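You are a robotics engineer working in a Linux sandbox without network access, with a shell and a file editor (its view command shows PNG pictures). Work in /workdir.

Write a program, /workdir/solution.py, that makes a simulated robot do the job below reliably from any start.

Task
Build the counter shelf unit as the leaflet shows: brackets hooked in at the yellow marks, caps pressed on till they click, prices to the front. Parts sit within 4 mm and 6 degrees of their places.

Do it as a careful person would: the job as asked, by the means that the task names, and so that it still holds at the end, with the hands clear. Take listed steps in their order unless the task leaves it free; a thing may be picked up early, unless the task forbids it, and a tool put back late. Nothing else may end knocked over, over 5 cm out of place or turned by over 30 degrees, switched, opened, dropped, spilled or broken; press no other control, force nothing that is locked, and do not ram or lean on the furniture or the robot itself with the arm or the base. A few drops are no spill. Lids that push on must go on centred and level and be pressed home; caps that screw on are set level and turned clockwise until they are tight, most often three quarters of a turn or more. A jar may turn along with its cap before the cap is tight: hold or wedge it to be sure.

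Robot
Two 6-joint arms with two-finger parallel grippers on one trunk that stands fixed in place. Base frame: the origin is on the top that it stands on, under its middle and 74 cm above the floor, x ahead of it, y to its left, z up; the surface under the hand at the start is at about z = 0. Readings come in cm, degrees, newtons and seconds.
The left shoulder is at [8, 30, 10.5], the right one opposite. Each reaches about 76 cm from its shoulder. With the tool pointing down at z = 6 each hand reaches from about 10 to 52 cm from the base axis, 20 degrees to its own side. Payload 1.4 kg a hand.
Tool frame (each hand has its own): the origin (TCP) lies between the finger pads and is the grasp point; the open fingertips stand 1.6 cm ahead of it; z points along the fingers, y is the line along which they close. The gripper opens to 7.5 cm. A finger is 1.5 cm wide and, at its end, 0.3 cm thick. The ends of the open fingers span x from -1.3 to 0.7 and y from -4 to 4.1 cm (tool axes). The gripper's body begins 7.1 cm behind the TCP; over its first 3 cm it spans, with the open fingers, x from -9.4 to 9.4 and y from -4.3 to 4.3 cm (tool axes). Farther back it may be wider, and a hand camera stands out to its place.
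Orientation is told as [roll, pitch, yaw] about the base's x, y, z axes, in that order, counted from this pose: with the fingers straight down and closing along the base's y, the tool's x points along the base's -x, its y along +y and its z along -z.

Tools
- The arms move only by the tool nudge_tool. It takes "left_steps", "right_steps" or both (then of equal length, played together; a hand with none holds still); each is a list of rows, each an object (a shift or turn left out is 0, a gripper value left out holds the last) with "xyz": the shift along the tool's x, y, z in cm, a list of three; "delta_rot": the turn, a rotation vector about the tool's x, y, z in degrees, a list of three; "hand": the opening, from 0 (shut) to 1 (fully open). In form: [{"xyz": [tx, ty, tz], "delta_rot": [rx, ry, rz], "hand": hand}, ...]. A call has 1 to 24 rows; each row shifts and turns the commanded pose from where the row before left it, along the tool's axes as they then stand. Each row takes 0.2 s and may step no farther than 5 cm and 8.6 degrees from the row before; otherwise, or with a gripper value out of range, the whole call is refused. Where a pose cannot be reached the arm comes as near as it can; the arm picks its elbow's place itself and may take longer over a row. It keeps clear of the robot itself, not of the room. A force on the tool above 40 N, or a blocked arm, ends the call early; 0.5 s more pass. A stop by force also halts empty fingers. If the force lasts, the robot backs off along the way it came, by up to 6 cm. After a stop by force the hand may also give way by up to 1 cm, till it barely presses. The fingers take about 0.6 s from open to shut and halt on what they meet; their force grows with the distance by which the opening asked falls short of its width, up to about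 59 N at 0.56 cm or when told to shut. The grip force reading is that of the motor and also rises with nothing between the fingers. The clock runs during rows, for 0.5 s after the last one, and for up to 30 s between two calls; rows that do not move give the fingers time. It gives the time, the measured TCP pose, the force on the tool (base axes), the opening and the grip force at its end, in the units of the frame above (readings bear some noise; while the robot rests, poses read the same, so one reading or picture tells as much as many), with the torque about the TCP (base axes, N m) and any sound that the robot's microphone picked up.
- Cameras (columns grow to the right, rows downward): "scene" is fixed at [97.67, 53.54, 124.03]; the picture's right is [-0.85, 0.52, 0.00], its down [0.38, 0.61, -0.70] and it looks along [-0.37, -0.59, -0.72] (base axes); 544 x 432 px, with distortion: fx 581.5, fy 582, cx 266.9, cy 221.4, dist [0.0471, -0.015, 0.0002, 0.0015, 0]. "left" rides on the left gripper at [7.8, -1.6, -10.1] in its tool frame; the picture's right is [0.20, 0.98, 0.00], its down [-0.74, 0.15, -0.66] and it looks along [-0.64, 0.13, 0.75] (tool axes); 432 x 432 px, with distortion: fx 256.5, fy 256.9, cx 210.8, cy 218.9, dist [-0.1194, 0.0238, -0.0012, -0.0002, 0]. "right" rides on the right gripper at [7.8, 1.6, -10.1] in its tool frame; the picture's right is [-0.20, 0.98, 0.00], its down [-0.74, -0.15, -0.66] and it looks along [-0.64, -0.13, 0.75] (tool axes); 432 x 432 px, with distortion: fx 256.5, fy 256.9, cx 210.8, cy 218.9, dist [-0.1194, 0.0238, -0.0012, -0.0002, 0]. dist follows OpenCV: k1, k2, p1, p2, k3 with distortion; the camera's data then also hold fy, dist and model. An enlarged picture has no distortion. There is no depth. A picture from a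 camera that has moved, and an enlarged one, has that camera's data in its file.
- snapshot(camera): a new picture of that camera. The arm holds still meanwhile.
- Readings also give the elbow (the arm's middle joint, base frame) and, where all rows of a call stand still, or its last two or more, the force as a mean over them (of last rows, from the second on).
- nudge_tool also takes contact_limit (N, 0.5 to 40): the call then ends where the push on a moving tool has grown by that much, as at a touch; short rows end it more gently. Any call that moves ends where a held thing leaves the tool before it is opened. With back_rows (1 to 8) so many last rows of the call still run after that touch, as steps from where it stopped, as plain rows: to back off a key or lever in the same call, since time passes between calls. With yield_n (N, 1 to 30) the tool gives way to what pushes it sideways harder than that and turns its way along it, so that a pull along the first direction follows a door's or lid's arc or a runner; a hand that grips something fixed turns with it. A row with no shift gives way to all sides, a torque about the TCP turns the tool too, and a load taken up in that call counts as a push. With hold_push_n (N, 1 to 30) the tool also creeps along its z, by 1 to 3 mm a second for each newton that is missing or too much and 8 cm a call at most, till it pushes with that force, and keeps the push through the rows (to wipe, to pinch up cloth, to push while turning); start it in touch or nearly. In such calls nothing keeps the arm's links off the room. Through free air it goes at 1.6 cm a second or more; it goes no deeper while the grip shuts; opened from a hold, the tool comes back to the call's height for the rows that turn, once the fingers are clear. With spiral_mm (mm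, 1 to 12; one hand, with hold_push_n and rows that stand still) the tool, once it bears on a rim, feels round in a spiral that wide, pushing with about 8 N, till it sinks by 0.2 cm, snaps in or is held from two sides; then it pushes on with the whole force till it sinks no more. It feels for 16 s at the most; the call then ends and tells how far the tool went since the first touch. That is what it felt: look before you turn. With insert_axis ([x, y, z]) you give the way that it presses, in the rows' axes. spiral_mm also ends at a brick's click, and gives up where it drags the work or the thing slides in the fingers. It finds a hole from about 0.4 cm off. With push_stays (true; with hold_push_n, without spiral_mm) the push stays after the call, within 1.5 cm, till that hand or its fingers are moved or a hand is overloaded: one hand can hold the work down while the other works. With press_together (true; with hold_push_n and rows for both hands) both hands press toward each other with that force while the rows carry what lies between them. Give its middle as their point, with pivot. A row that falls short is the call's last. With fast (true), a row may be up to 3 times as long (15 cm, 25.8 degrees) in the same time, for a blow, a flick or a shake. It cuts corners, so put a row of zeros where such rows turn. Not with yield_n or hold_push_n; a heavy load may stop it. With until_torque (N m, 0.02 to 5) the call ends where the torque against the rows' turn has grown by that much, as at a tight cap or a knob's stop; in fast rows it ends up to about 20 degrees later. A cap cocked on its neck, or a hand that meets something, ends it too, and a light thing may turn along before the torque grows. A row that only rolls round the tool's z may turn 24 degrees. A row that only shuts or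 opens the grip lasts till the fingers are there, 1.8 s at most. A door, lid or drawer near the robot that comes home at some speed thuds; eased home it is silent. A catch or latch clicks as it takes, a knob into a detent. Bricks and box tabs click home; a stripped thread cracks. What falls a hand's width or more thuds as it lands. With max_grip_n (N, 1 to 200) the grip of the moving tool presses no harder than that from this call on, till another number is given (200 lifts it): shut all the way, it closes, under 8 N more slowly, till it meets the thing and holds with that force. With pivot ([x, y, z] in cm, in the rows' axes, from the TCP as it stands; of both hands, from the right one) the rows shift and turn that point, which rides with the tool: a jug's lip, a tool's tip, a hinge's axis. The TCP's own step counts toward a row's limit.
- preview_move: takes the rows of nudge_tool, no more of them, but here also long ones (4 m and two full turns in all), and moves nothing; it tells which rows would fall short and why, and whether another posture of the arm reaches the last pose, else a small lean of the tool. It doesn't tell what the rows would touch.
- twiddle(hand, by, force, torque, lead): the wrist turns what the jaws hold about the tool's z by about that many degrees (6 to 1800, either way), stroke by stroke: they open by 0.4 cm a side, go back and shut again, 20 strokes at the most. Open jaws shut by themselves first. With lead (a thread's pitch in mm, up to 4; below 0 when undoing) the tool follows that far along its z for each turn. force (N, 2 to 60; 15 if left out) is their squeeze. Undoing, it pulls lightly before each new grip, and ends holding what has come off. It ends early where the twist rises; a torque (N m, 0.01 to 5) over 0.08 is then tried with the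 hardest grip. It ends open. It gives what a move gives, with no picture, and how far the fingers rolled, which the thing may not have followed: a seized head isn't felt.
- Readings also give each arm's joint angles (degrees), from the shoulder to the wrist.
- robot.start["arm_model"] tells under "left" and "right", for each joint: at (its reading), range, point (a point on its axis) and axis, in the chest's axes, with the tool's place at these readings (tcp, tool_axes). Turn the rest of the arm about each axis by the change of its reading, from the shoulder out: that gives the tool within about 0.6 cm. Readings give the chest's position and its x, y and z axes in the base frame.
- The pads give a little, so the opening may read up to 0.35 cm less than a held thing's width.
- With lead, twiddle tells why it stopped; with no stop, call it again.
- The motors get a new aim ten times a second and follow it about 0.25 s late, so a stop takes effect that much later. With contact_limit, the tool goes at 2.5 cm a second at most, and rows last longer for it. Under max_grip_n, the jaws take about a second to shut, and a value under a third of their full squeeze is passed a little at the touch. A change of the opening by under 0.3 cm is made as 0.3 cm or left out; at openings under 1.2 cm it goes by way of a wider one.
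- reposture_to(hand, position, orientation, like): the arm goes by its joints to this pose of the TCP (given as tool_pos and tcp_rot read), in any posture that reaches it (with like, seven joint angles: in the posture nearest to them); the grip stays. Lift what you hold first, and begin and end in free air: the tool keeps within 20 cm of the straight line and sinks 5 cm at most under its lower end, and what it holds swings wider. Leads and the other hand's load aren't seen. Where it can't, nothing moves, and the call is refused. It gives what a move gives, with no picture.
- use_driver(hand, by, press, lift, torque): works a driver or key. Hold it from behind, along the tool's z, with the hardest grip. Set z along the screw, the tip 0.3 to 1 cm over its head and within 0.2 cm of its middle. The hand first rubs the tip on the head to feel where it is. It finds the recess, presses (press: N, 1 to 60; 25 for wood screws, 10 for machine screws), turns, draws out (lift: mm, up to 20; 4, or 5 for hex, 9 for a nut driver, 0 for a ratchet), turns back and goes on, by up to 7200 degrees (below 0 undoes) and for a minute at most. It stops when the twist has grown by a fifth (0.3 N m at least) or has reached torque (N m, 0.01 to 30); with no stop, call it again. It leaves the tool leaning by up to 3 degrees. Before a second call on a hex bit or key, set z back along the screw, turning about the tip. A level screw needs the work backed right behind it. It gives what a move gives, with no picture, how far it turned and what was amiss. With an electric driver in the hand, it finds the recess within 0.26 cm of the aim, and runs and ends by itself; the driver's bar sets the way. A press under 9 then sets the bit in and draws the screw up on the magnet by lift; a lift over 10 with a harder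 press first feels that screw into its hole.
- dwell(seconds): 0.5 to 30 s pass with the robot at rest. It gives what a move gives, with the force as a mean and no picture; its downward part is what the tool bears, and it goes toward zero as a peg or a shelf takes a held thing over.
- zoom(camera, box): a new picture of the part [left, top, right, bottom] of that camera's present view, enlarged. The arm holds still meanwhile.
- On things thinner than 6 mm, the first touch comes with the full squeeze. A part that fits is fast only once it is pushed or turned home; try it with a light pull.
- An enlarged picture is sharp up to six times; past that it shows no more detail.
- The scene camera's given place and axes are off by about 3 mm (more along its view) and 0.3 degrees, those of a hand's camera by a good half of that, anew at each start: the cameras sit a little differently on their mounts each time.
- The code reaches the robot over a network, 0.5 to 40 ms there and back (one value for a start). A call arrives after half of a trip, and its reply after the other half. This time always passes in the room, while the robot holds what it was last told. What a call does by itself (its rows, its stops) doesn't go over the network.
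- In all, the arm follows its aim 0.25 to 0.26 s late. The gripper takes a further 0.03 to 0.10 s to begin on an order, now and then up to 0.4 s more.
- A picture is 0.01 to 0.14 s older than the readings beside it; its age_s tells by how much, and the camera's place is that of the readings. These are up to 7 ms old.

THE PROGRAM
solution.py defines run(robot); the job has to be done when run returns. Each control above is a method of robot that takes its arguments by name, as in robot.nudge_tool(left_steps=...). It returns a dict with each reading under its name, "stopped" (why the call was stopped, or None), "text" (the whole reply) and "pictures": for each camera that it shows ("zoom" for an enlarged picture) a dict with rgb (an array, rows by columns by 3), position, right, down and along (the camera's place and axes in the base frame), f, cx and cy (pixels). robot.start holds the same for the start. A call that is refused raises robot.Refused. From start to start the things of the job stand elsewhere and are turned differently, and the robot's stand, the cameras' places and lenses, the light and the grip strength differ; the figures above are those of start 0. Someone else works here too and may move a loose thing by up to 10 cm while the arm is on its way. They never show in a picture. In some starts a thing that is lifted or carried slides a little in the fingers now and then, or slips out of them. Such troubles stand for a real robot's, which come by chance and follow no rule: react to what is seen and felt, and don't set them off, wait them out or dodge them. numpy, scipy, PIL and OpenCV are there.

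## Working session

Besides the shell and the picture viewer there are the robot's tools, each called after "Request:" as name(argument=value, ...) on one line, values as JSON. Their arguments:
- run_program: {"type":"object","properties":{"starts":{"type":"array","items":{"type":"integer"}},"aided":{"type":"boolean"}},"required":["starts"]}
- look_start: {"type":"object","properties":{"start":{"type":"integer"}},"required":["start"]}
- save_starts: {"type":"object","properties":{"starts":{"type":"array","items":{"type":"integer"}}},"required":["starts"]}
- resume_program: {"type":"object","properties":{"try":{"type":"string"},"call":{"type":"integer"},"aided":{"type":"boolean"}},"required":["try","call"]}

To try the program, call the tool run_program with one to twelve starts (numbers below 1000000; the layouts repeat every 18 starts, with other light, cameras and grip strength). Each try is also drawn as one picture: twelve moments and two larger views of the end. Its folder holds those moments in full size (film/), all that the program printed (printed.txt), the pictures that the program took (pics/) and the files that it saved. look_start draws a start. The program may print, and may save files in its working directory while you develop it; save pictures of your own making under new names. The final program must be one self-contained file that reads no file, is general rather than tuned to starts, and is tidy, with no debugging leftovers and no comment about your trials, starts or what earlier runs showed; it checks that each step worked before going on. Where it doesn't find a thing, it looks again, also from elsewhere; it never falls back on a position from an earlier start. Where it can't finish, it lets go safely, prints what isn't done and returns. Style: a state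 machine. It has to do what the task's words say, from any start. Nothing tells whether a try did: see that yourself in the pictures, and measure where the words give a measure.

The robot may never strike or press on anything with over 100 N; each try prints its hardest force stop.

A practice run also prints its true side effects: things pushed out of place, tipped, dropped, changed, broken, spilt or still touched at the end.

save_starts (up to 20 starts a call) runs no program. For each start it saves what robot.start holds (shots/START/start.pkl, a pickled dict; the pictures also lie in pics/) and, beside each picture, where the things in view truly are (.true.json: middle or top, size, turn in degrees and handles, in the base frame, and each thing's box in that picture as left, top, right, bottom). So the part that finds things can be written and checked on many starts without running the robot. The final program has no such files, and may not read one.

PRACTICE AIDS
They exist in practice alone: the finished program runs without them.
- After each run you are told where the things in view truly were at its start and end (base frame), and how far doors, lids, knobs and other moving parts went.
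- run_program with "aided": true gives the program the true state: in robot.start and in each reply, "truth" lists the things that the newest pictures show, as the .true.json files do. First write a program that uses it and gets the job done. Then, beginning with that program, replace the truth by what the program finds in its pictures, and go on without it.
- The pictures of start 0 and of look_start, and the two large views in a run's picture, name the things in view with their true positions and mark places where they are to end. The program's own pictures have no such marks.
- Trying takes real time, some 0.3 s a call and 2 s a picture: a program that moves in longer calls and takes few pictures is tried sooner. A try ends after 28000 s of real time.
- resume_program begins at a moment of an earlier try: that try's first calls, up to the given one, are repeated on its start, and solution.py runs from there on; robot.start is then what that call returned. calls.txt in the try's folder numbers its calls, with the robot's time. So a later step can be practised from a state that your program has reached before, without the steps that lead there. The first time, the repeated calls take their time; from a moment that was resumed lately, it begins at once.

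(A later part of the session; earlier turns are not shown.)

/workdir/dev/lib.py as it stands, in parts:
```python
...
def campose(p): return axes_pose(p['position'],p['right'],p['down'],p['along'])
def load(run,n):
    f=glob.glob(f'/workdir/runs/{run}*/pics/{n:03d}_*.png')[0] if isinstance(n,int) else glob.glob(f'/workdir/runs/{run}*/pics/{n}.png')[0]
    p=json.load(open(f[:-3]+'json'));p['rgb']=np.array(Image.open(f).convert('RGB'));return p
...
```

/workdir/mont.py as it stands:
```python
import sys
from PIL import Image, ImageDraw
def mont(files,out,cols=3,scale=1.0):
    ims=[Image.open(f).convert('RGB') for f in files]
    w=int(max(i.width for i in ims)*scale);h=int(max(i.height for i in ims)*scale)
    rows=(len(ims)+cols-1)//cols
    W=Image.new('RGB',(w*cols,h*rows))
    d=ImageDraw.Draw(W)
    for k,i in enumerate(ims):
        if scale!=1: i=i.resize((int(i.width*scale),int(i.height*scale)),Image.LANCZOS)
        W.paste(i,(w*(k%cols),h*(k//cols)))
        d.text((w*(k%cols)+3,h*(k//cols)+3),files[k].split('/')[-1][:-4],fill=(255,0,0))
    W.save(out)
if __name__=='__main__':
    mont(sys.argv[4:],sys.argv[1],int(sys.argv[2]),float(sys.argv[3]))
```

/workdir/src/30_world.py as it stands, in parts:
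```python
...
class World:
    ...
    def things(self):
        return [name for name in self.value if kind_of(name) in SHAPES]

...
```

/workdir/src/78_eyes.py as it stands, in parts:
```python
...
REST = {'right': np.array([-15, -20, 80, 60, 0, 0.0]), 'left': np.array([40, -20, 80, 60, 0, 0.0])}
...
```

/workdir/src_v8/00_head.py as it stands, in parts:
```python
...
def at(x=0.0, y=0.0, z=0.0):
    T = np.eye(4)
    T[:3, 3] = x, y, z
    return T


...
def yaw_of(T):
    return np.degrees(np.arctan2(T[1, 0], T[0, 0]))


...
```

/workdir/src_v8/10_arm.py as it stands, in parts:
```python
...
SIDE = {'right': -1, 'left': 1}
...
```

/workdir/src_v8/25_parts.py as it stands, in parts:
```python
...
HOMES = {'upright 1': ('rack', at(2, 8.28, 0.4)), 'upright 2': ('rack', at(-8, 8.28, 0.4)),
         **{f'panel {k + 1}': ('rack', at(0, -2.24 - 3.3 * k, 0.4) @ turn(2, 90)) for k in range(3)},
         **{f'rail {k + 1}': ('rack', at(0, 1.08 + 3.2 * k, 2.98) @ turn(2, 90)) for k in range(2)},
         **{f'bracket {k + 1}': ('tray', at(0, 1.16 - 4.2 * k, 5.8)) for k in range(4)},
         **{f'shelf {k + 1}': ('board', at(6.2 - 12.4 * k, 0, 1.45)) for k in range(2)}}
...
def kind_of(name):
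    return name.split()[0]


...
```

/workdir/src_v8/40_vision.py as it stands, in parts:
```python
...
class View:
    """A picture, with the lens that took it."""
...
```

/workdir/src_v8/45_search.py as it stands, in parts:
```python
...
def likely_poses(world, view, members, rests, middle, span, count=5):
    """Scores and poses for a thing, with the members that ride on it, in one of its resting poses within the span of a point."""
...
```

Request:
run_program(starts=[1097,1098,1099,1100,1101,1102,1103,1105,1106,1110,1113,1124])

```text
start 1097: the program ran to its end; ended at 791 s after 301 calls; force stops 0; side effects: none; picture: runs/079_start1097/film.png
truly, at the start (base frame, cm): shelf unit base middle [27.8, -36.5, 2.6], turned 90.0 degrees; slotted upright middle [40.0, -2.3, 13.9], turned 90.0 degrees; slotted upright middle [30.0, -2.3, 13.9], turned 90.0 degrees; back panel middle [38.0, -19.4, 3.9], turned 180.0 degrees; back panel middle [38.0, -16.1, 3.9], turned 180.0 degrees; back panel middle [38.0, -12.8, 3.9], turned 180.0 degrees; shelf bracket middle [45.9, -48.2, 3.5], turned 90.0 degrees; shelf bracket middle [45.9, -44.0, 3.5], turned 90.0 degrees; small shelf middle [36.5, -71.7, 2.3], turned 180.0 degrees; price rail middle [38.0, -9.5, 1.7], turned 180.0 degrees; shelf bracket middle [45.9, -39.8, 3.5], turned 90.0 degrees; shelf bracket middle [45.9, -35.6, 3.5], turned 90.0 degrees; small shelf middle [36.5, -59.3, 2.3], turned -180.0 degrees; price rail middle [38.0, -6.3, 1.7], turned 180.0 degrees; post cap middle [39.9, -30.6, 1.3], turned -20.0 degrees; post cap middle [45.0, -26.2, 1.3], turned -68.0 degrees
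truly, at the end (base frame, cm): shelf unit base middle [18.4, -0.5, 2.6], turned 89.0 degrees; slotted upright middle [58.9, 6.8, 13.9], turned 25.0 degrees; slotted upright middle [54.6, 15.8, 13.9], turned 26.0 degrees; back panel middle [42.9, 1.3, 3.9], turned 116.0 degrees; back panel middle [45.9, 2.8, 3.9], turned 116.0 degrees; back panel middle [48.8, 4.3, 3.9], turned 116.0 degrees; shelf bracket middle [45.9, -48.2, 3.5], turned 90.0 degrees; shelf bracket middle [45.9, -44.0, 3.5], turned 90.0 degrees; small shelf middle [36.5, -71.7, 2.3], turned 180.0 degrees; price rail middle [51.5, 5.5, 1.7], turned 116.0 degrees; shelf bracket middle [45.9, -39.8, 3.5], turned 90.0 degrees; shelf bracket middle [45.9, -35.6, 3.5], turned 90.0 degrees; small shelf middle [36.5, -59.3, 2.3], turned -180.0 degrees; price rail middle [54.3, 6.9, 1.7], turned 116.0 degrees; post cap middle [39.9, -30.6, 1.3], turned -20.0 degrees; post cap middle [45.0, -26.2, 1.3], turned -68.0 degrees
move_base: the left arm stopped: out of reach
pick: the upright 1 is not where it was thought to be
pick: the upright 1 is not where it was thought to be
Not done: the upright 1 is not fitted; the upright 2 is not fitted; the panel 1 is not fitted; the panel 2 is not fitted; the panel 3 is not fitted; the cap 1 is not fitted; the cap 2 is not fitted; the bracket 1 is not fitted; the bracket 2 is not fitted; the shelf 1 is not fitted; the rail 1 is not fitted; the bracket 3 is not fitted; the bracket 4 is not fitted; the shelf 2 is not fitted; the rail 2 is not fitted

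start 1098: the program ran to its end; ended at 1656 s after 1164 calls; force stops 0; side effects: none; picture: runs/079_start1098/film.png
truly, at the start (base frame, cm): shelf unit base middle [32.8, -36.5, 2.6], turned 90.0 degrees; slotted upright middle [43.5, -1.8, 13.9], turned 90.0 degrees; slotted upright middle [33.5, -1.8, 13.9], turned 90.0 degrees; back panel middle [41.5, -18.9, 3.9], turned 180.0 degrees; back panel middle [41.5, -15.6, 3.9], turned 180.0 degrees; back panel middle [41.5, -12.3, 3.9], turned 180.0 degrees; shelf bracket middle [50.9, -48.2, 3.5], turned 90.0 degrees; shelf bracket middle [50.9, -44.0, 3.5], turned 90.0 degrees; small shelf middle [41.5, -71.7, 2.3], turned 180.0 degrees; price rail middle [41.5, -9.0, 1.7], turned -180.0 degrees; shelf bracket middle [50.9, -39.8, 3.5], turned 90.0 degrees; shelf bracket middle [50.9, -35.6, 3.5], turned 90.0 degrees; small shelf middle [41.5, -59.3, 2.3], turned -180.0 degrees; price rail middle [41.5, -5.8, 1.7], turned -180.0 degrees; post cap middle [52.5, -31.6, 1.3], turned 1.0 degrees; post cap middle [47.6, -26.4, 1.3], turned -16.0 degrees
truly, at the end (base frame, cm): shelf unit base middle [18.9, -0.5, 2.6], turned 90.0 degrees; slotted upright middle [12.9, -11.5, 14.1], turned 90.0 degrees; slotted upright middle [12.8, 10.4, 14.1], turned 90.0 degrees; back panel middle [12.2, -0.6, 22.6], turned -90.0 degrees; back panel middle [12.1, -0.5, 15.6], turned -90.0 degrees; back panel middle [12.0, -0.6, 8.6], turned -90.0 degrees; shelf bracket middle [19.2, 10.4, 20.5], turned 90.0 degrees; shelf bracket middle [19.1, 10.5, 8.5], turned 90.0 degrees; small shelf middle [19.6, -0.6, 23.6], turned 90.0 degrees; price rail middle [24.4, -0.6, 12.9], turned 90.0 degrees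; shelf bracket middle [19.3, -11.6, 20.5], turned 90.0 degrees; shelf bracket middle [19.2, -11.5, 8.5], turned 90.0 degrees; small shelf middle [19.4, -0.5, 11.6], turned 90.0 degrees; price rail middle [24.6, -0.5, 24.9], turned 90.0 degrees; post cap middle [12.9, 10.4, 27.4], turned 165.0 degrees; post cap middle [13.0, -11.5, 27.4], turned -16.0 degrees
enter: the rail 2 does not go in
The shelf unit is built.

start 1099: the program ran to its end; ended at 1849 s after 1277 calls; force stops 0; side effects: none; picture: runs/079_start1099/film.png
truly, at the start (base frame, cm): shelf unit base middle [25.8, -36.4, 2.6], turned -1.0 degrees; slotted upright middle [43.5, -2.3, 13.9], turned 91.0 degrees; slotted upright middle [33.5, -2.4, 13.9], turned 91.0 degrees; back panel middle [41.7, -19.4, 3.9], turned -179.0 degrees; back panel middle [41.7, -16.1, 3.9], turned -179.0 degrees; back panel middle [41.6, -12.8, 3.9], turned -179.0 degrees; shelf bracket middle [50.0, -48.5, 3.5], turned 88.0 degrees; shelf bracket middle [50.1, -44.3, 3.5], turned 88.0 degrees; small shelf middle [41.5, -71.7, 2.3], turned 180.0 degrees; price rail middle [41.6, -9.5, 1.7], turned -179.0 degrees; shelf bracket middle [50.3, -40.1, 3.5], turned 88.0 degrees; shelf bracket middle [50.4, -35.9, 3.5], turned 88.0 degrees; small shelf middle [41.5, -59.3, 2.3], turned -180.0 degrees; price rail middle [41.6, -6.3, 1.7], turned -179.0 degrees; post cap middle [52.6, -30.4, 1.3], turned 88.0 degrees; post cap middle [48.8, -25.7, 1.3], turned 88.0 degrees
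truly, at the end (base frame, cm): shelf unit base middle [18.8, -0.7, 2.6], turned 88.0 degrees; slotted upright middle [13.0, 10.4, 14.1], turned 88.0 degrees; slotted upright middle [12.4, -11.6, 14.1], turned 88.0 degrees; back panel middle [12.0, -0.6, 22.6], turned -92.0 degrees; back panel middle [11.9, -0.6, 15.6], turned -92.0 degrees; back panel middle [11.9, -0.5, 8.6], turned -92.0 degrees; shelf bracket middle [19.4, 10.2, 20.5], turned 89.0 degrees; shelf bracket middle [18.8, -11.8, 20.5], turned 88.0 degrees; small shelf middle [19.4, -0.8, 23.6], turned 89.0 degrees; price rail middle [24.2, -0.9, 12.9], turned 88.0 degrees; shelf bracket middle [19.3, 10.2, 8.5], turned 88.0 degrees; shelf bracket middle [18.7, -11.7, 8.5], turned 89.0 degrees; small shelf middle [19.2, -0.8, 11.6], turned 88.0 degrees; price rail middle [24.4, -0.9, 24.9], turned 89.0 degrees; post cap middle [12.5, -11.6, 27.4], turned -97.0 degrees; post cap middle [13.1, 10.4, 27.4], turned -99.0 degrees
hand_over: the right arm stopped: stopped in row 9 (right hand): the held thing left the tool; the commanded pose is now the measured one
pick: the left arm stopped: stopped in row 5 (left hand): the held thing left the tool; the commanded pose is now the measured one
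The shelf unit is built.

start 1100: the program ran to its end; ended at 1569 s after 1129 calls; force stops 0; side effects: none; picture: runs/079_start1100/film.png
truly, at the start (base frame, cm): shelf unit base middle [27.8, -26.5, 2.6], turned 90.0 degrees; slotted upright middle [38.5, 8.2, 13.9], turned 90.0 degrees; slotted upright middle [28.5, 8.2, 13.9], turned 90.0 degrees; back panel middle [36.5, -8.9, 3.9], turned 180.0 degrees; back panel middle [36.5, -5.6, 3.9], turned 180.0 degrees; back panel middle [36.5, -2.3, 3.9], turned 180.0 degrees; shelf bracket middle [45.9, -38.2, 3.5], turned 90.0 degrees; shelf bracket middle [45.9, -34.0, 3.5], turned 90.0 degrees; small shelf middle [35.7, -61.7, 2.3], turned -180.0 degrees; price rail middle [36.5, 1.0, 1.7], turned -180.0 degrees; shelf bracket middle [45.9, -29.8, 3.5], turned 90.0 degrees; shelf bracket middle [45.9, -25.6, 3.5], turned 90.0 degrees; small shelf middle [35.7, -49.3, 2.3], turned -180.0 degrees; price rail middle [36.5, 4.2, 1.7], turned -180.0 degrees; post cap middle [47.9, -20.0, 1.3], turned 90.0 degrees; post cap middle [43.9, -15.5, 1.3], turned 90.0 degrees
truly, at the end (base frame, cm): shelf unit base middle [18.2, -1.2, 2.6], turned 89.0 degrees; slotted upright middle [12.0, -12.1, 14.1], turned 89.0 degrees; slotted upright middle [12.2, 9.9, 14.1], turned 89.0 degrees; back panel middle [11.4, -1.1, 22.6], turned -90.0 degrees; back panel middle [11.3, -1.1, 15.6], turned -91.0 degrees; back panel middle [11.3, -1.1, 8.6], turned -91.0 degrees; shelf bracket middle [18.7, 9.8, 20.5], turned 89.0 degrees; shelf bracket middle [18.4, -12.2, 20.5], turned 89.0 degrees; small shelf middle [18.8, -1.2, 23.6], turned 89.0 degrees; price rail middle [23.8, -1.4,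 12.9], turned 89.0 degrees; shelf bracket middle [18.5, 9.8, 8.5], turned 89.0 degrees; shelf bracket middle [18.3, -12.3, 8.5], turned 89.0 degrees; small shelf middle [18.8, -1.3, 11.6], turned 89.0 degrees; price rail middle [23.8, -1.3, 24.9], turned 89.0 degrees; post cap middle [12.4, 9.9, 27.4], turned -102.0 degrees; post cap middle [12.1, -12.1, 27.4], turned 92.0 degrees
move_base: the left arm stopped: stopped in row 6 (left hand): the arm was blocked; the commanded pose is now the measured one
The shelf unit is built.

start 1101: the program ran to its end; ended at 1710 s after 1249 calls; force stops 0; side effects: none; picture: runs/079_start1101/film.png
truly, at the start (base frame, cm): shelf unit base middle [22.8, -41.5, 2.6], turned 90.0 degrees; slotted upright middle [33.5, -6.8, 13.9], turned 90.0 degrees; slotted upright middle [23.5, -6.8, 13.9], turned 90.0 degrees; back panel middle [31.5, -23.9, 3.9], turned 180.0 degrees; back panel middle [31.5, -20.6, 3.9], turned 180.0 degrees; back panel middle [31.5, -17.3, 3.9], turned 180.0 degrees; shelf bracket middle [40.9, -53.2, 3.5], turned 90.0 degrees; shelf bracket middle [40.9, -49.0, 3.5], turned 90.0 degrees; small shelf middle [31.5, -76.7, 2.3], turned 180.0 degrees; price rail middle [31.5, -14.0, 1.7], turned -180.0 degrees; shelf bracket middle [40.9, -44.8, 3.5], turned 90.0 degrees; shelf bracket middle [40.9, -40.6, 3.5], turned 90.0 degrees; small shelf middle [31.5, -64.3, 2.3], turned -180.0 degrees; price rail middle [31.5, -10.8, 1.7], turned -180.0 degrees; post cap middle [34.8, -35.4, 1.3], turned -147.0 degrees; post cap middle [40.7, -29.4, 1.3], turned 137.0 degrees
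truly, at the end (base frame, cm): shelf unit base middle [13.6, 0.0, 2.6], turned 88.0 degrees; slotted upright middle [7.9, 11.2, 14.1], turned 88.0 degrees; slotted upright middle [7.2, -10.8, 14.1], turned 88.0 degrees; back panel middle [6.8, 0.2, 22.6], turned -91.0 degrees; back panel middle [6.8, 0.2, 15.6], turned -92.0 degrees; back panel middle [6.7, 0.1, 8.6], turned -92.0 degrees; shelf bracket middle [14.3, 10.9, 20.5], turned 88.0 degrees; shelf bracket middle [13.7, -10.9, 20.5], turned 89.0 degrees; small shelf middle [14.2, -0.1, 11.6], turned 89.0 degrees; price rail middle [19.3, -0.1, 12.9], turned 89.0 degrees; shelf bracket middle [14.2, 11.0, 8.5], turned 88.0 degrees; shelf bracket middle [13.5, -11.1, 8.5], turned 88.0 degrees; small shelf middle [14.4, -0.1, 23.6], turned 88.0 degrees; price rail middle [19.4, 0.0, 24.9], turned 88.0 degrees; post cap middle [7.4, -10.8, 27.4], turned -3.0 degrees; post cap middle [8.0, 11.2, 27.4], turned 165.0 degrees
move_base: the left arm stopped: out of reach
back_up: the right arm stopped: out of reach
back_up: the left arm stopped: out of reach
The shelf unit is built.

start 1102: the program ran to its end; ended at 1504 s after 1087 calls; force stops 0; side effects: none; picture: runs/079_start1102/film.png
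truly, at the start (base frame, cm): shelf unit base middle [27.8, -31.5, 2.6], turned 90.0 degrees; slotted upright middle [38.5, 3.2, 13.9], turned 90.0 degrees; slotted upright middle [28.5, 3.2, 13.9], turned 90.0 degrees; back panel middle [36.5, -13.9, 3.9], turned 180.0 degrees; back panel middle [36.5, -10.6, 3.9], turned 180.0 degrees; back panel middle [36.5, -7.3, 3.9], turned 180.0 degrees; shelf bracket middle [45.0, -43.1, 3.5], turned 88.0 degrees; shelf bracket middle [45.2, -38.9, 3.5], turned 88.0 degrees; small shelf middle [36.5, -66.7, 2.3], turned 180.0 degrees; price rail middle [36.5, -4.0, 1.7], turned -180.0 degrees; shelf bracket middle [45.3, -34.7, 3.5], turned 88.0 degrees; shelf bracket middle [45.5, -30.5, 3.5], turned 88.0 degrees; small shelf middle [36.5, -54.3, 2.3], turned -180.0 degrees; price rail middle [36.5, -0.8, 1.7], turned -180.0 degrees; post cap middle [44.4, -24.9, 1.3], turned -18.0 degrees; post cap middle [43.9, -20.3, 1.3], turned 88.0 degrees
truly, at the end (base frame, cm): shelf unit base middle [18.4, -0.8, 2.6], turned 89.0 degrees; slotted upright middle [12.2, -11.7, 14.1], turned 89.0 degrees; slotted upright middle [12.4, 10.3, 14.1], turned 89.0 degrees; back panel middle [11.6, -0.7, 22.6], turned -90.0 degrees; back panel middle [11.5, -0.6, 15.6], turned -91.0 degrees; back panel middle [11.4, -0.6, 8.6], turned -91.0 degrees; shelf bracket middle [18.5, -11.8, 8.5], turned 89.0 degrees; shelf bracket middle [18.6, -11.8, 20.5], turned 89.0 degrees; small shelf middle [19.1, -0.9, 23.6], turned 89.0 degrees; price rail middle [23.9, -1.1, 12.9], turned 89.0 degrees; shelf bracket middle [18.8, 10.2, 20.5], turned 89.0 degrees; shelf bracket middle [18.7, 10.2, 8.5], turned 89.0 degrees; small shelf middle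 [18.9, -0.9, 11.6], turned 89.0 degrees; price rail middle [24.0, -1.0, 24.9], turned 89.0 degrees; post cap middle [12.6, 10.3, 27.4], turned 150.0 degrees; post cap middle [12.3, -11.7, 27.4], turned -105.0 degrees
The shelf unit is built.

start 1103: the program ran to its end; ended at 1676 s after 1215 calls; force stops 0; side effects: none; picture: runs/079_start1103/film.png
truly, at the start (base frame, cm): shelf unit base middle [22.8, -41.5, 2.6], turned 90.0 degrees; slotted upright middle [32.9, -6.6, 13.9], turned 90.0 degrees; slotted upright middle [22.9, -6.5, 13.9], turned 90.0 degrees; back panel middle [30.8, -23.6, 3.9], turned 180.0 degrees; back panel middle [30.8, -20.3, 3.9], turned 180.0 degrees; back panel middle [30.8, -17.0, 3.9], turned 180.0 degrees; shelf bracket middle [41.2, -52.7, 3.5], turned 87.0 degrees; shelf bracket middle [41.4, -48.6, 3.5], turned 87.0 degrees; small shelf middle [31.5, -76.7, 2.3], turned 180.0 degrees; price rail middle [30.8, -13.7, 1.7], turned 180.0 degrees; shelf bracket middle [41.6, -44.4, 3.5], turned 87.0 degrees; shelf bracket middle [41.9, -40.2, 3.5], turned 87.0 degrees; small shelf middle [31.5, -64.3, 2.3], turned -180.0 degrees; price rail middle [30.8, -10.5, 1.7], turned 180.0 degrees; post cap middle [44.8, -35.7, 1.3], turned -141.0 degrees; post cap middle [40.4, -30.0, 1.3], turned 87.0 degrees
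truly, at the end (base frame, cm): shelf unit base middle [14.4, 0.2, 2.6], turned 88.0 degrees; slotted upright middle [7.9, -10.6, 14.1], turned 88.0 degrees; slotted upright middle [8.6, 11.4, 14.1], turned 88.0 degrees; back panel middle [7.6, 0.5, 22.6], turned -92.0 degrees; back panel middle [7.5, 0.5, 15.6], turned -92.0 degrees; back panel middle [7.4, 0.5, 8.6], turned -92.0 degrees; shelf bracket middle [15.0, 11.2, 20.5], turned 88.0 degrees; shelf bracket middle [14.9, 11.2, 8.5], turned 88.0 degrees; small shelf middle [14.9, 0.2, 11.6], turned 88.0 degrees; price rail middle [19.9, 0.0, 12.9], turned 88.0 degrees; shelf bracket middle [14.4, -10.9, 20.5], turned 88.0 degrees; shelf bracket middle [14.2, -10.8, 8.5], turned 88.0 degrees; small shelf middle [14.9, 0.1, 23.6], turned 88.0 degrees; price rail middle [19.9, -0.2, 24.9], turned 87.0 degrees; post cap middle [8.8, 11.4, 27.4], turned 52.0 degrees; post cap middle [8.1, -10.6, 27.4], turned 111.0 degrees
move_base: the left arm stopped: out of reach
The shelf unit is built.

start 1105: the program ran to its end; ended at 1562 s after 1168 calls; force stops 0; side effects: none; picture: runs/079_start1105/film.png
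truly, at the start (base frame, cm): shelf unit base middle [27.8, -31.5, 2.6], turned 90.0 degrees; slotted upright middle [36.1, 3.4, 13.9], turned 92.0 degrees; slotted upright middle [26.1, 3.1, 13.9], turned 92.0 degrees; back panel middle [34.5, -13.8, 3.9], turned -178.0 degrees; back panel middle [34.5, -10.5, 3.9], turned -178.0 degrees; back panel middle [34.4, -7.2, 3.9], turned -178.0 degrees; shelf bracket middle [45.0, -43.2, 3.5], turned 87.0 degrees; shelf bracket middle [45.2, -39.0, 3.5], turned 87.0 degrees; small shelf middle [36.5, -66.7, 2.3], turned 180.0 degrees; price rail middle [34.3, -3.9, 1.7], turned -178.0 degrees; shelf bracket middle [45.4, -34.8, 3.5], turned 87.0 degrees; shelf bracket middle [45.6, -30.6, 3.5], turned 87.0 degrees; small shelf middle [36.5, -54.3, 2.3], turned -180.0 degrees; price rail middle [34.2, -0.7, 1.7], turned -178.0 degrees; post cap middle [47.8, -25.1, 1.3], turned 87.0 degrees; post cap middle [44.0, -20.4, 1.3], turned 87.0 degrees
truly, at the end (base frame, cm): shelf unit base middle [16.5, -0.1, 2.6], turned 86.0 degrees; slotted upright middle [9.7, -10.7, 14.1], turned 86.0 degrees; slotted upright middle [11.1, 11.2, 14.1], turned 86.0 degrees; back panel middle [9.7, 0.4, 22.6], turned -94.0 degrees; back panel middle [9.6, 0.4, 15.6], turned -94.0 degrees; back panel middle [9.5, 0.4, 8.6], turned -94.0 degrees; shelf bracket middle [16.0, -11.1, 8.5], turned 86.0 degrees; shelf bracket middle [17.4, 10.8, 8.5], turned 86.0 degrees; small shelf middle [17.2, -0.3, 23.6], turned 86.0 degrees; price rail middle [22.0, -0.6, 12.9], turned 86.0 degrees; shelf bracket middle [16.1, -11.2, 20.5], turned 86.0 degrees; shelf bracket middle [17.5, 10.8, 20.5], turned 86.0 degrees; small shelf middle [17.1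, -0.2, 11.6], turned 86.0 degrees; price rail middle [22.2, -0.7, 24.9], turned 86.0 degrees; post cap middle [11.2, 11.2, 27.4], turned -99.0 degrees; post cap middle [9.8, -10.7, 27.4], turned 115.0 degrees
move_base: the left arm stopped: out of reach
The shelf unit is built.

start 1106: the program ran to its end; ended at 1781 s after 1284 calls; force stops 0; side effects: none; picture: runs/079_start1106/film.png
truly, at the start (base frame, cm): shelf unit base middle [22.8, -36.5, 2.6], turned 90.0 degrees; slotted upright middle [31.5, -2.4, 13.9], turned 89.0 degrees; slotted upright middle [21.5, -2.1, 13.9], turned 89.0 degrees; back panel middle [29.1, -19.4, 3.9], turned 179.0 degrees; back panel middle [29.1, -16.1, 3.9], turned 179.0 degrees; back panel middle [29.2, -12.8, 3.9], turned 179.0 degrees; shelf bracket middle [40.9, -48.2, 3.5], turned 90.0 degrees; shelf bracket middle [40.9, -44.0, 3.5], turned 90.0 degrees; small shelf middle [31.3, -71.7, 2.3], turned 180.0 degrees; price rail middle [29.3, -9.5, 1.7], turned 179.0 degrees; shelf bracket middle [40.9, -39.8, 3.5], turned 90.0 degrees; shelf bracket middle [40.9, -35.6, 3.5], turned 90.0 degrees; small shelf middle [31.4, -59.3, 2.3], turned 180.0 degrees; price rail middle [29.4, -6.3, 1.7], turned 179.0 degrees; post cap middle [34.4, -31.1, 1.3], turned -73.0 degrees; post cap middle [38.9, -25.5, 1.3], turned 90.0 degrees
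truly, at the end (base frame, cm): shelf unit base middle [14.3, -0.1, 2.6], turned 78.0 degrees; slotted upright middle [6.0, -9.5, 14.1], turned 78.0 degrees; slotted upright middle [10.8, 11.9, 14.1], turned 78.0 degrees; back panel middle [7.8, 1.4, 22.6], turned -103.0 degrees; back panel middle [7.6, 1.4, 15.6], turned -102.0 degrees; back panel middle [7.6, 1.5, 8.6], turned -102.0 degrees; shelf bracket middle [17.0, 10.5, 20.5], turned 78.0 degrees; shelf bracket middle [16.9, 10.6, 8.5], turned 78.0 degrees; small shelf middle [14.9, -0.3, 11.6], turned 78.0 degrees; price rail middle [19.7, -1.6, 12.9], turned 78.0 degrees; shelf bracket middle [12.3, -10.9, 20.5], turned 77.0 degrees; shelf bracket middle [12.2, -10.9, 8.5], turned 78.0 degrees; small shelf middle [14.9, -0.2, 23.6], turned 78.0 degrees; price rail middle [19.8, -1.3, 24.9], turned 78.0 degrees; post cap middle [6.2, -9.6, 27.4], turned 80.0 degrees; post cap middle [10.9, 11.9, 27.4], turned 96.0 degrees
The shelf unit is built.

start 1110: the program ran to its end; ended at 1605 s after 1169 calls; force stops 0; side effects: none; picture: runs/079_start1110/film.png
truly, at the start (base frame, cm): shelf unit base middle [22.8, -36.5, 2.6], turned 90.0 degrees; slotted upright middle [33.5, -1.8, 13.9], turned 90.0 degrees; slotted upright middle [23.5, -1.8, 13.9], turned 90.0 degrees; back panel middle [31.5, -18.9, 3.9], turned 180.0 degrees; back panel middle [31.5, -15.6, 3.9], turned 180.0 degrees; back panel middle [31.5, -12.3, 3.9], turned 180.0 degrees; shelf bracket middle [40.9, -48.2, 3.5], turned 90.0 degrees; shelf bracket middle [40.9, -44.0, 3.5], turned 90.0 degrees; small shelf middle [31.5, -71.7, 2.3], turned 180.0 degrees; shelf bracket middle [40.9, -39.8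, 3.5], turned 90.0 degrees; shelf bracket middle [40.9, -35.6, 3.5], turned 90.0 degrees; small shelf middle [31.5, -59.3, 2.3], turned -180.0 degrees; price rail middle [31.5, -5.8, 1.7], turned -180.0 degrees; post cap middle [42.9, -30.0, 1.3], turned 90.0 degrees; post cap middle [38.9, -25.5, 1.3], turned 90.0 degrees; bracket holder middle [40.9, -36.5, 2.5], turned 90.0 degrees
truly, at the end (base frame, cm): shelf unit base middle [14.3, -0.2, 2.6], turned 89.0 degrees; slotted upright middle [7.9, -11.1, 14.1], turned 89.0 degrees; slotted upright middle [8.4, 10.9, 14.1], turned 89.0 degrees; back panel middle [7.5, -0.2, 22.6], turned -91.0 degrees; back panel middle [7.4, -0.1, 15.6], turned -91.0 degrees; back panel middle [7.4, -0.1, 8.6], turned -91.0 degrees; shelf bracket middle [14.9, 10.7, 20.5], turned 88.0 degrees; shelf bracket middle [14.4, -11.3, 20.5], turned 88.0 degrees; small shelf middle [14.9, -0.3, 11.6], turned 89.0 degrees; price rail middle [19.9, -0.5, 12.9], turned 89.0 degrees; shelf bracket middle [14.7, 10.7, 8.5], turned 89.0 degrees; shelf bracket middle [14.2, -11.2, 8.5], turned 89.0 degrees; small shelf middle [15.0, -0.4, 23.6], turned 89.0 degrees; price rail middle [20.0, -0.4, 24.9], turned 89.0 degrees; post cap middle [8.6, 10.9, 27.4], turned -94.0 degrees; post cap middle [8.1, -11.1, 27.4], turned 56.0 degrees
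The shelf unit is built.

start 1113: the program ran to its end; ended at 1485 s after 1112 calls; force stops 0; side effects: none; picture: runs/079_start1113/film.png
truly, at the start (base frame, cm): shelf unit base middle [27.8, -26.5, 2.6], turned 90.0 degrees; slotted upright middle [38.5, 8.2, 13.9], turned 90.0 degrees; slotted upright middle [28.5, 8.2, 13.9], turned 90.0 degrees; back panel middle [36.5, -8.9, 3.9], turned 180.0 degrees; back panel middle [36.5, -5.6, 3.9], turned 180.0 degrees; back panel middle [36.5, -2.3, 3.9], turned 180.0 degrees; shelf bracket middle [45.9, -38.2, 3.5], turned 90.0 degrees; shelf bracket middle [45.9, -34.0, 3.5], turned 90.0 degrees; small shelf middle [36.5, -61.7, 2.3], turned 180.0 degrees; price rail middle [36.5, 1.0, 1.7], turned -180.0 degrees; shelf bracket middle [45.9, -29.8, 3.5], turned 90.0 degrees; shelf bracket middle [45.9, -25.6, 3.5], turned 90.0 degrees; small shelf middle [36.5, -49.3, 2.3], turned -180.0 degrees; price rail middle [36.5, 4.2, 1.7], turned -180.0 degrees; post cap middle [43.9, -21.1, 1.3], turned 61.0 degrees; post cap middle [43.9, -15.5, 1.3], turned 90.0 degrees
truly, at the end (base frame, cm): shelf unit base middle [17.8, -1.0, 2.6], turned 89.0 degrees; slotted upright middle [11.5, -11.9, 14.1], turned 89.0 degrees; slotted upright middle [11.9, 10.1, 14.1], turned 89.0 degrees; back panel middle [11.1, -0.9, 22.6], turned 89.0 degrees; back panel middle [10.9, -0.9, 15.6], turned -91.0 degrees; back panel middle [10.8, -0.9, 8.6], turned -91.0 degrees; shelf bracket middle [18.3, 9.9, 20.5], turned 89.0 degrees; shelf bracket middle [17.9, -12.0, 20.5], turned 89.0 degrees; small shelf middle [18.4, -1.1, 23.6], turned 89.0 degrees; price rail middle [23.4, -1.3, 12.9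], turned 89.0 degrees; shelf bracket middle [18.2, 10.0, 8.5], turned 89.0 degrees; shelf bracket middle [17.8, -12.1, 8.5], turned 89.0 degrees; small shelf middle [18.4, -1.0, 11.6], turned 89.0 degrees; price rail middle [23.4, -1.2, 24.9], turned 89.0 degrees; post cap middle [12.0, 10.1, 27.4], turned 19.0 degrees; post cap middle [11.7, -11.9, 27.4], turned 87.0 degrees
move_base: the left arm stopped: stopped in row 6 (left hand): the arm was blocked; the commanded pose is now the measured one
The shelf unit is built.

start 1124: the program ran to its end; ended at 1886 s after 1315 calls; force stops 0; side effects: none; picture: runs/079_start1124/film.png
truly, at the start (base frame, cm): shelf unit base middle [22.8, -36.5, 2.6], turned 90.0 degrees; slotted upright middle [31.5, -2.4, 13.9], turned 89.0 degrees; slotted upright middle [21.5, -2.1, 13.9], turned 89.0 degrees; back panel middle [29.1, -19.4, 3.9], turned 179.0 degrees; back panel middle [29.1, -16.1, 3.9], turned 179.0 degrees; back panel middle [29.2, -12.8, 3.9], turned 179.0 degrees; shelf bracket middle [40.9, -48.2, 3.5], turned 90.0 degrees; shelf bracket middle [40.9, -44.0, 3.5], turned 90.0 degrees; small shelf middle [31.3, -71.7, 2.3], turned 180.0 degrees; price rail middle [29.3, -9.5, 1.7], turned 179.0 degrees; shelf bracket middle [40.9, -39.8, 3.5], turned 90.0 degrees; shelf bracket middle [40.9, -35.6, 3.5], turned 90.0 degrees; small shelf middle [31.4, -59.3, 2.3], turned 180.0 degrees; price rail middle [29.4, -6.3, 1.7], turned 179.0 degrees; post cap middle [34.4, -31.1, 1.3], turned -73.0 degrees; post cap middle [38.9, -25.5, 1.3], turned 90.0 degrees
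truly, at the end (base frame, cm): shelf unit base middle [14.4, 0.4, 2.6], turned 78.0 degrees; slotted upright middle [6.2, -9.1, 14.1], turned 78.0 degrees; slotted upright middle [10.7, 12.5, 14.1], turned 78.0 degrees; back panel middle [7.8, 1.9, 22.6], turned -102.0 degrees; back panel middle [7.7, 1.9, 15.6], turned -102.0 degrees; back panel middle [7.6, 1.9, 8.6], turned -102.0 degrees; shelf bracket middle [16.9, 11.2, 8.5], turned 78.0 degrees; shelf bracket middle [12.4, -10.5, 20.5], turned 78.0 degrees; small shelf middle [14.9, 0.4, 11.6], turned 78.0 degrees; price rail middle [19.7, -0.8, 12.9], turned 78.0 degrees; shelf bracket middle [17.0, 11.2, 20.5], turned 79.0 degrees; shelf bracket middle [12.3, -10.4, 8.5], turned 78.0 degrees; small shelf middle [14.9, 0.2, 23.6], turned 78.0 degrees; price rail middle [19.8, -0.8, 24.9], turned 78.0 degrees; post cap middle [6.3, -9.1, 27.4], turned 57.0 degrees; post cap middle [10.8, 12.4, 27.4], turned 151.0 degrees
move_base: the left arm stopped: out of reach
hand_over: the right arm stopped: stopped in row 4 (right hand): the held thing left the tool; the commanded pose is now the measured one
The shelf unit is built.
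```

```bash
cd /workdir; P=runs/079_start1097/pics; F=$(ls $P/*.png | awk -F/ '{split($NF,a,"_"); print a[1]+0, $0}' | sort -n | cut -d' ' -f2 | tail -70); python mont.py tmp/m.png 10 0.3 $F; sed -n 130,301p runs/079_start1097/calls.txt | awk '{printf "%s:%d:%s ", $1,$2,substr($4,1,1)}'
```

```text
130:204:n 131:206:n 132:208:n 133:209:n 134:211:n 135:212:n 136:214:n 137:215:n 138:217:n 139:219:n 140:220:n 141:221:n 142:222:r 143:223:n 144:225:n 145:226:r 146:231:n 147:231:z 148:231:z 149:233:z 150:234:z 151:235:n 152:236:r 153:241:n 154:241:z 155:241:z 156:246:n 157:246:z 158:248:n 159:250:n 160:251:n 161:253:n 162:254:n 163:256:n 164:258:n 165:258:z 166:258:z 167:262:n 168:263:r 169:267:n 170:267:z 171:267:z 172:270:n 173:270:z 174:272:n 175:274:n 176:274:r 177:277:n 178:277:z 179:277:z 180:280:n 181:280:z 182:282:n 183:283:n 184:285:n 185:286:n 186:287:n 187:289:n 188:290:n 189:291:n 190:292:n 191:293:n 192:295:n 193:296:n 194:297:n 195:298:n 196:299:n 197:300:n 198:302:n 199:303:n 200:304:n 201:307:n 202:308:n 203:309:n 204:312:n 205:312:z 206:312:z 207:313:z 208:313:z 209:317:r 210:321:n 211:322:n 212:323:r 213:327:n 214:327:z 215:327:z 216:331:r 217:335:n 218:335:z 219:335:z 220:338:r 221:342:n 222:342:z 223:342:z 224:366:r 225:368:n 226:368:z 227:368:z 228:390:r 229:392:n 230:392:z 231:392:z 232:413:r 233:414:n 234:415:z 235:415:z 236:434:r 237:437:n 238:437:z 239:437:z 240:454:r 241:455:n 242:455:z 243:455:z 244:475:r 245:477:n 246:477:z 247:477:z 248:500:z 249:500:z 250:504:n 251:504:r 252:510:n 253:510:z 254:510:z 255:512:r 256:516:n 257:516:z 258:516:z 259:518:r 260:523:n 261:523:z 262:523:z 263:545:r 264:549:n 265:552:n 266:552:z 267:552:z 268:583:r 269:585:n 270:585:z 271:585:z 272:615:r 273:617:n 274:617:z 275:617:z 276:647:r 277:649:n 278:649:z 279:649:z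 280:680:r 281:683:n 282:687:n 283:687:z 284:687:z 285:714:r 286:717:n 287:721:n 288:721:z 289:721:z 290:752:r 291:754:n 292:754:z 293:754:z 294:778:n 295:781:n 296:781:r 297:785:n 298:787:n 299:789:n 300:790:r 301:791:n 
```

View /workdir/tmp/m.png

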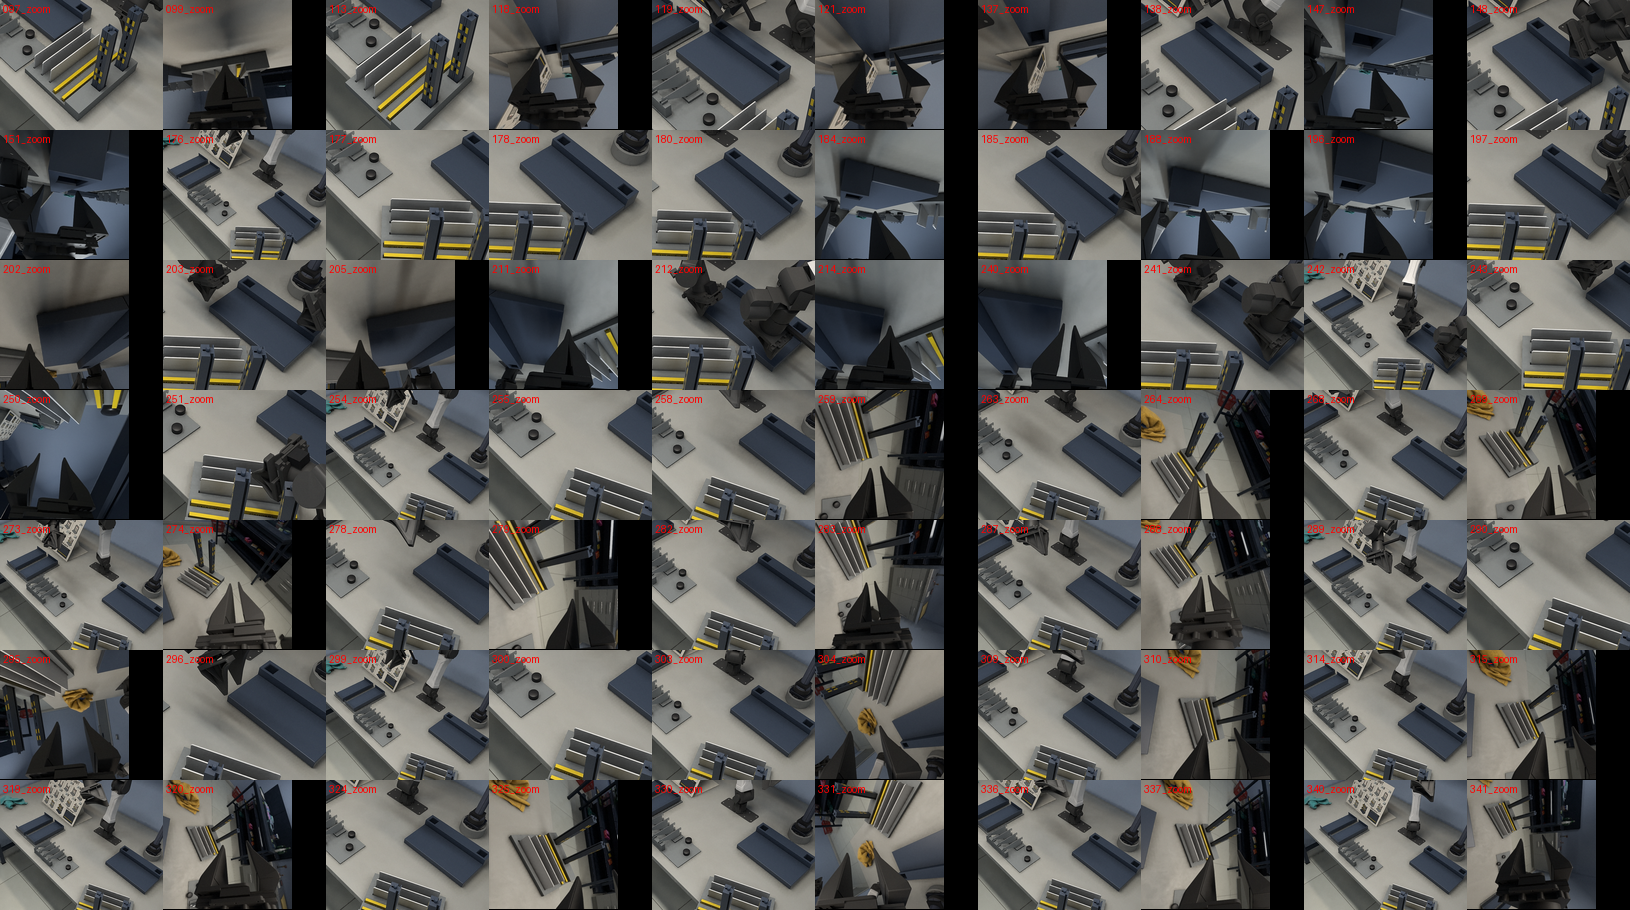

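```bash
cd /workdir && ls runs/079_start1097/film; python mont.py tmp/m.png 3 0.8 $(ls runs/079_start1097/film/*.png | sed -n 3,8p); cat > dev/t71.py <<'EOF'
from lib import *
for n in (176,177,254,255):
    p=load('079_start1097',n);v=View('scene camera',p)
    w=pickle.load(open(sorted(glob.glob('/workdir/runs/078_start1085/c*_backup.pkl'))[0],'rb'))[0]['world']
    for t in list(w.things()):
        if kind_of(t) not in('pole','mount','wall'): w.value.pop(t,None)
    w.value['scene camera']=campose(p)
    for h in SIDE: w.joints[h]=REST[h]
    M={'rack':np.eye(4),**{k:T for k,(h,T) in HOMES.items() if h=='rack'}}
    print(n,[(round(float(s),2),T[:2,3].round(1).tolist(),round(yaw_of(T))) for s,T in likely_poses(w,v,M,[at()],np.array([47,-10,0.]),20,3)],flush=True)
EOF
timeout 60 python dev/t71.py
```

```text
00_0s.png
01_27s.png
02_65s.png
03_91s.png
04_117s.png
05_167s.png
06_210s.png
07_293s.png
08_391s.png
09_504s.png
10_721s.png
11_791s.png
176 [(0.35, [48.3, -0.1], -41), (0.3, [50.3, 2.6], -46), (0.29, [58.2, -21.2], 90)]
177 [(0.35, [48.3, -0.1], -41), (0.28, [50.3, 2.6], -46), (0.27, [43.0, -6.0], 139)]
254 [(0.3, [58.2, -21.2], 90), (0.28, [58.2, -29.8], 95), (0.26, [62.2, -21.2], 90)]
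255 [(0.19, [41.1, -0.1], 117), (0.18, [58.2, -21.2], 90), (0.18, [62.2, -21.2], 90)]
```

View /workdir/tmp/m.png

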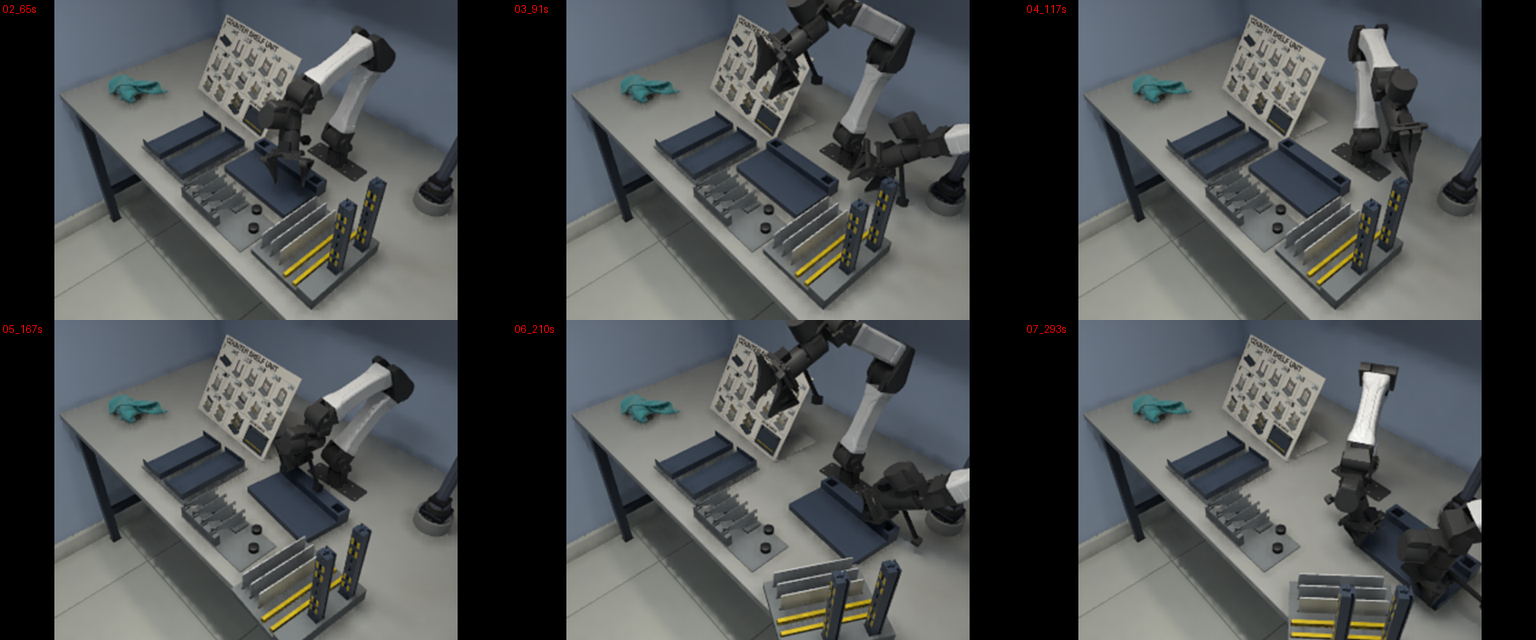

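```bash
cd /workdir && ls -la --time-style=full-iso solution.py && wc -l solution.py && python3 -c "import ast;ast.parse(open('solution.py').read());print('parses')" && grep -nE "open\(|np\.load|pickle|imread|imwrite|\.save\(|truth|^import|^from" solution.py; ls -dt --time-style=full-iso -l */ | head; find . -name 'solution.py' -path '*079*' | head -3 | xargs -r md5sum; md5sum solution.py
```

```text
-rw-r--r-- 1 agent agent 120843 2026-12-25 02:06:52.490948762 +0000 solution.py
2252 solution.py
parses
2:import collections
3:import contextlib
4:import copy
5:import itertools
7:import cv2
8:import numpy as np
9:from scipy.ndimage import grey_erosion
10:from scipy.spatial import ConvexHull
11:from scipy.spatial.distance import cdist
12:from scipy.spatial.transform import Rotation
drwxr-xr-x   3 agent agent  4096 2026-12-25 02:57:15.738554362 +0000 dev/
drwxr-xr-x 228 agent agent 12288 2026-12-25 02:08:59.466684431 +0000 runs/
drwxr-xr-x   3 agent agent  4096 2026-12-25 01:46:31.766744954 +0000 tmp/
drwxr-xr-x   2 agent agent  4096 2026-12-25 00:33:49.736595449 +0000 src_v8/
drwxr-xr-x   2 agent agent  4096 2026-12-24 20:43:37.562499194 +0000 src_v7/
drwxr-xr-x   2 agent agent  4096 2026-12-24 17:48:39.381282679 +0000 src_v6/
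drwxr-xr-x   2 agent agent  4096 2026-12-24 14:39:47.144076119 +0000 src_v5/
drwxr-xr-x   2 agent agent  4096 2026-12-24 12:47:30.114369215 +0000 src/
drwxr-xr-x   2 agent agent  4096 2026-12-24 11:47:20.264480473 +0000 src_v4/
drwxr-xr-x   2 agent agent  4096 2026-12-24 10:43:30.090058590 +0000 src_v3/
313ca224e22050c0af1b0412068a2f98  ./runs/079_start1103/solution.py
313ca224e22050c0af1b0412068a2f98  ./runs/079_start1124/solution.py
313ca224e22050c0af1b0412068a2f98  ./runs/079_start1098/solution.py
313ca224e22050c0af1b0412068a2f98  solution.py
```

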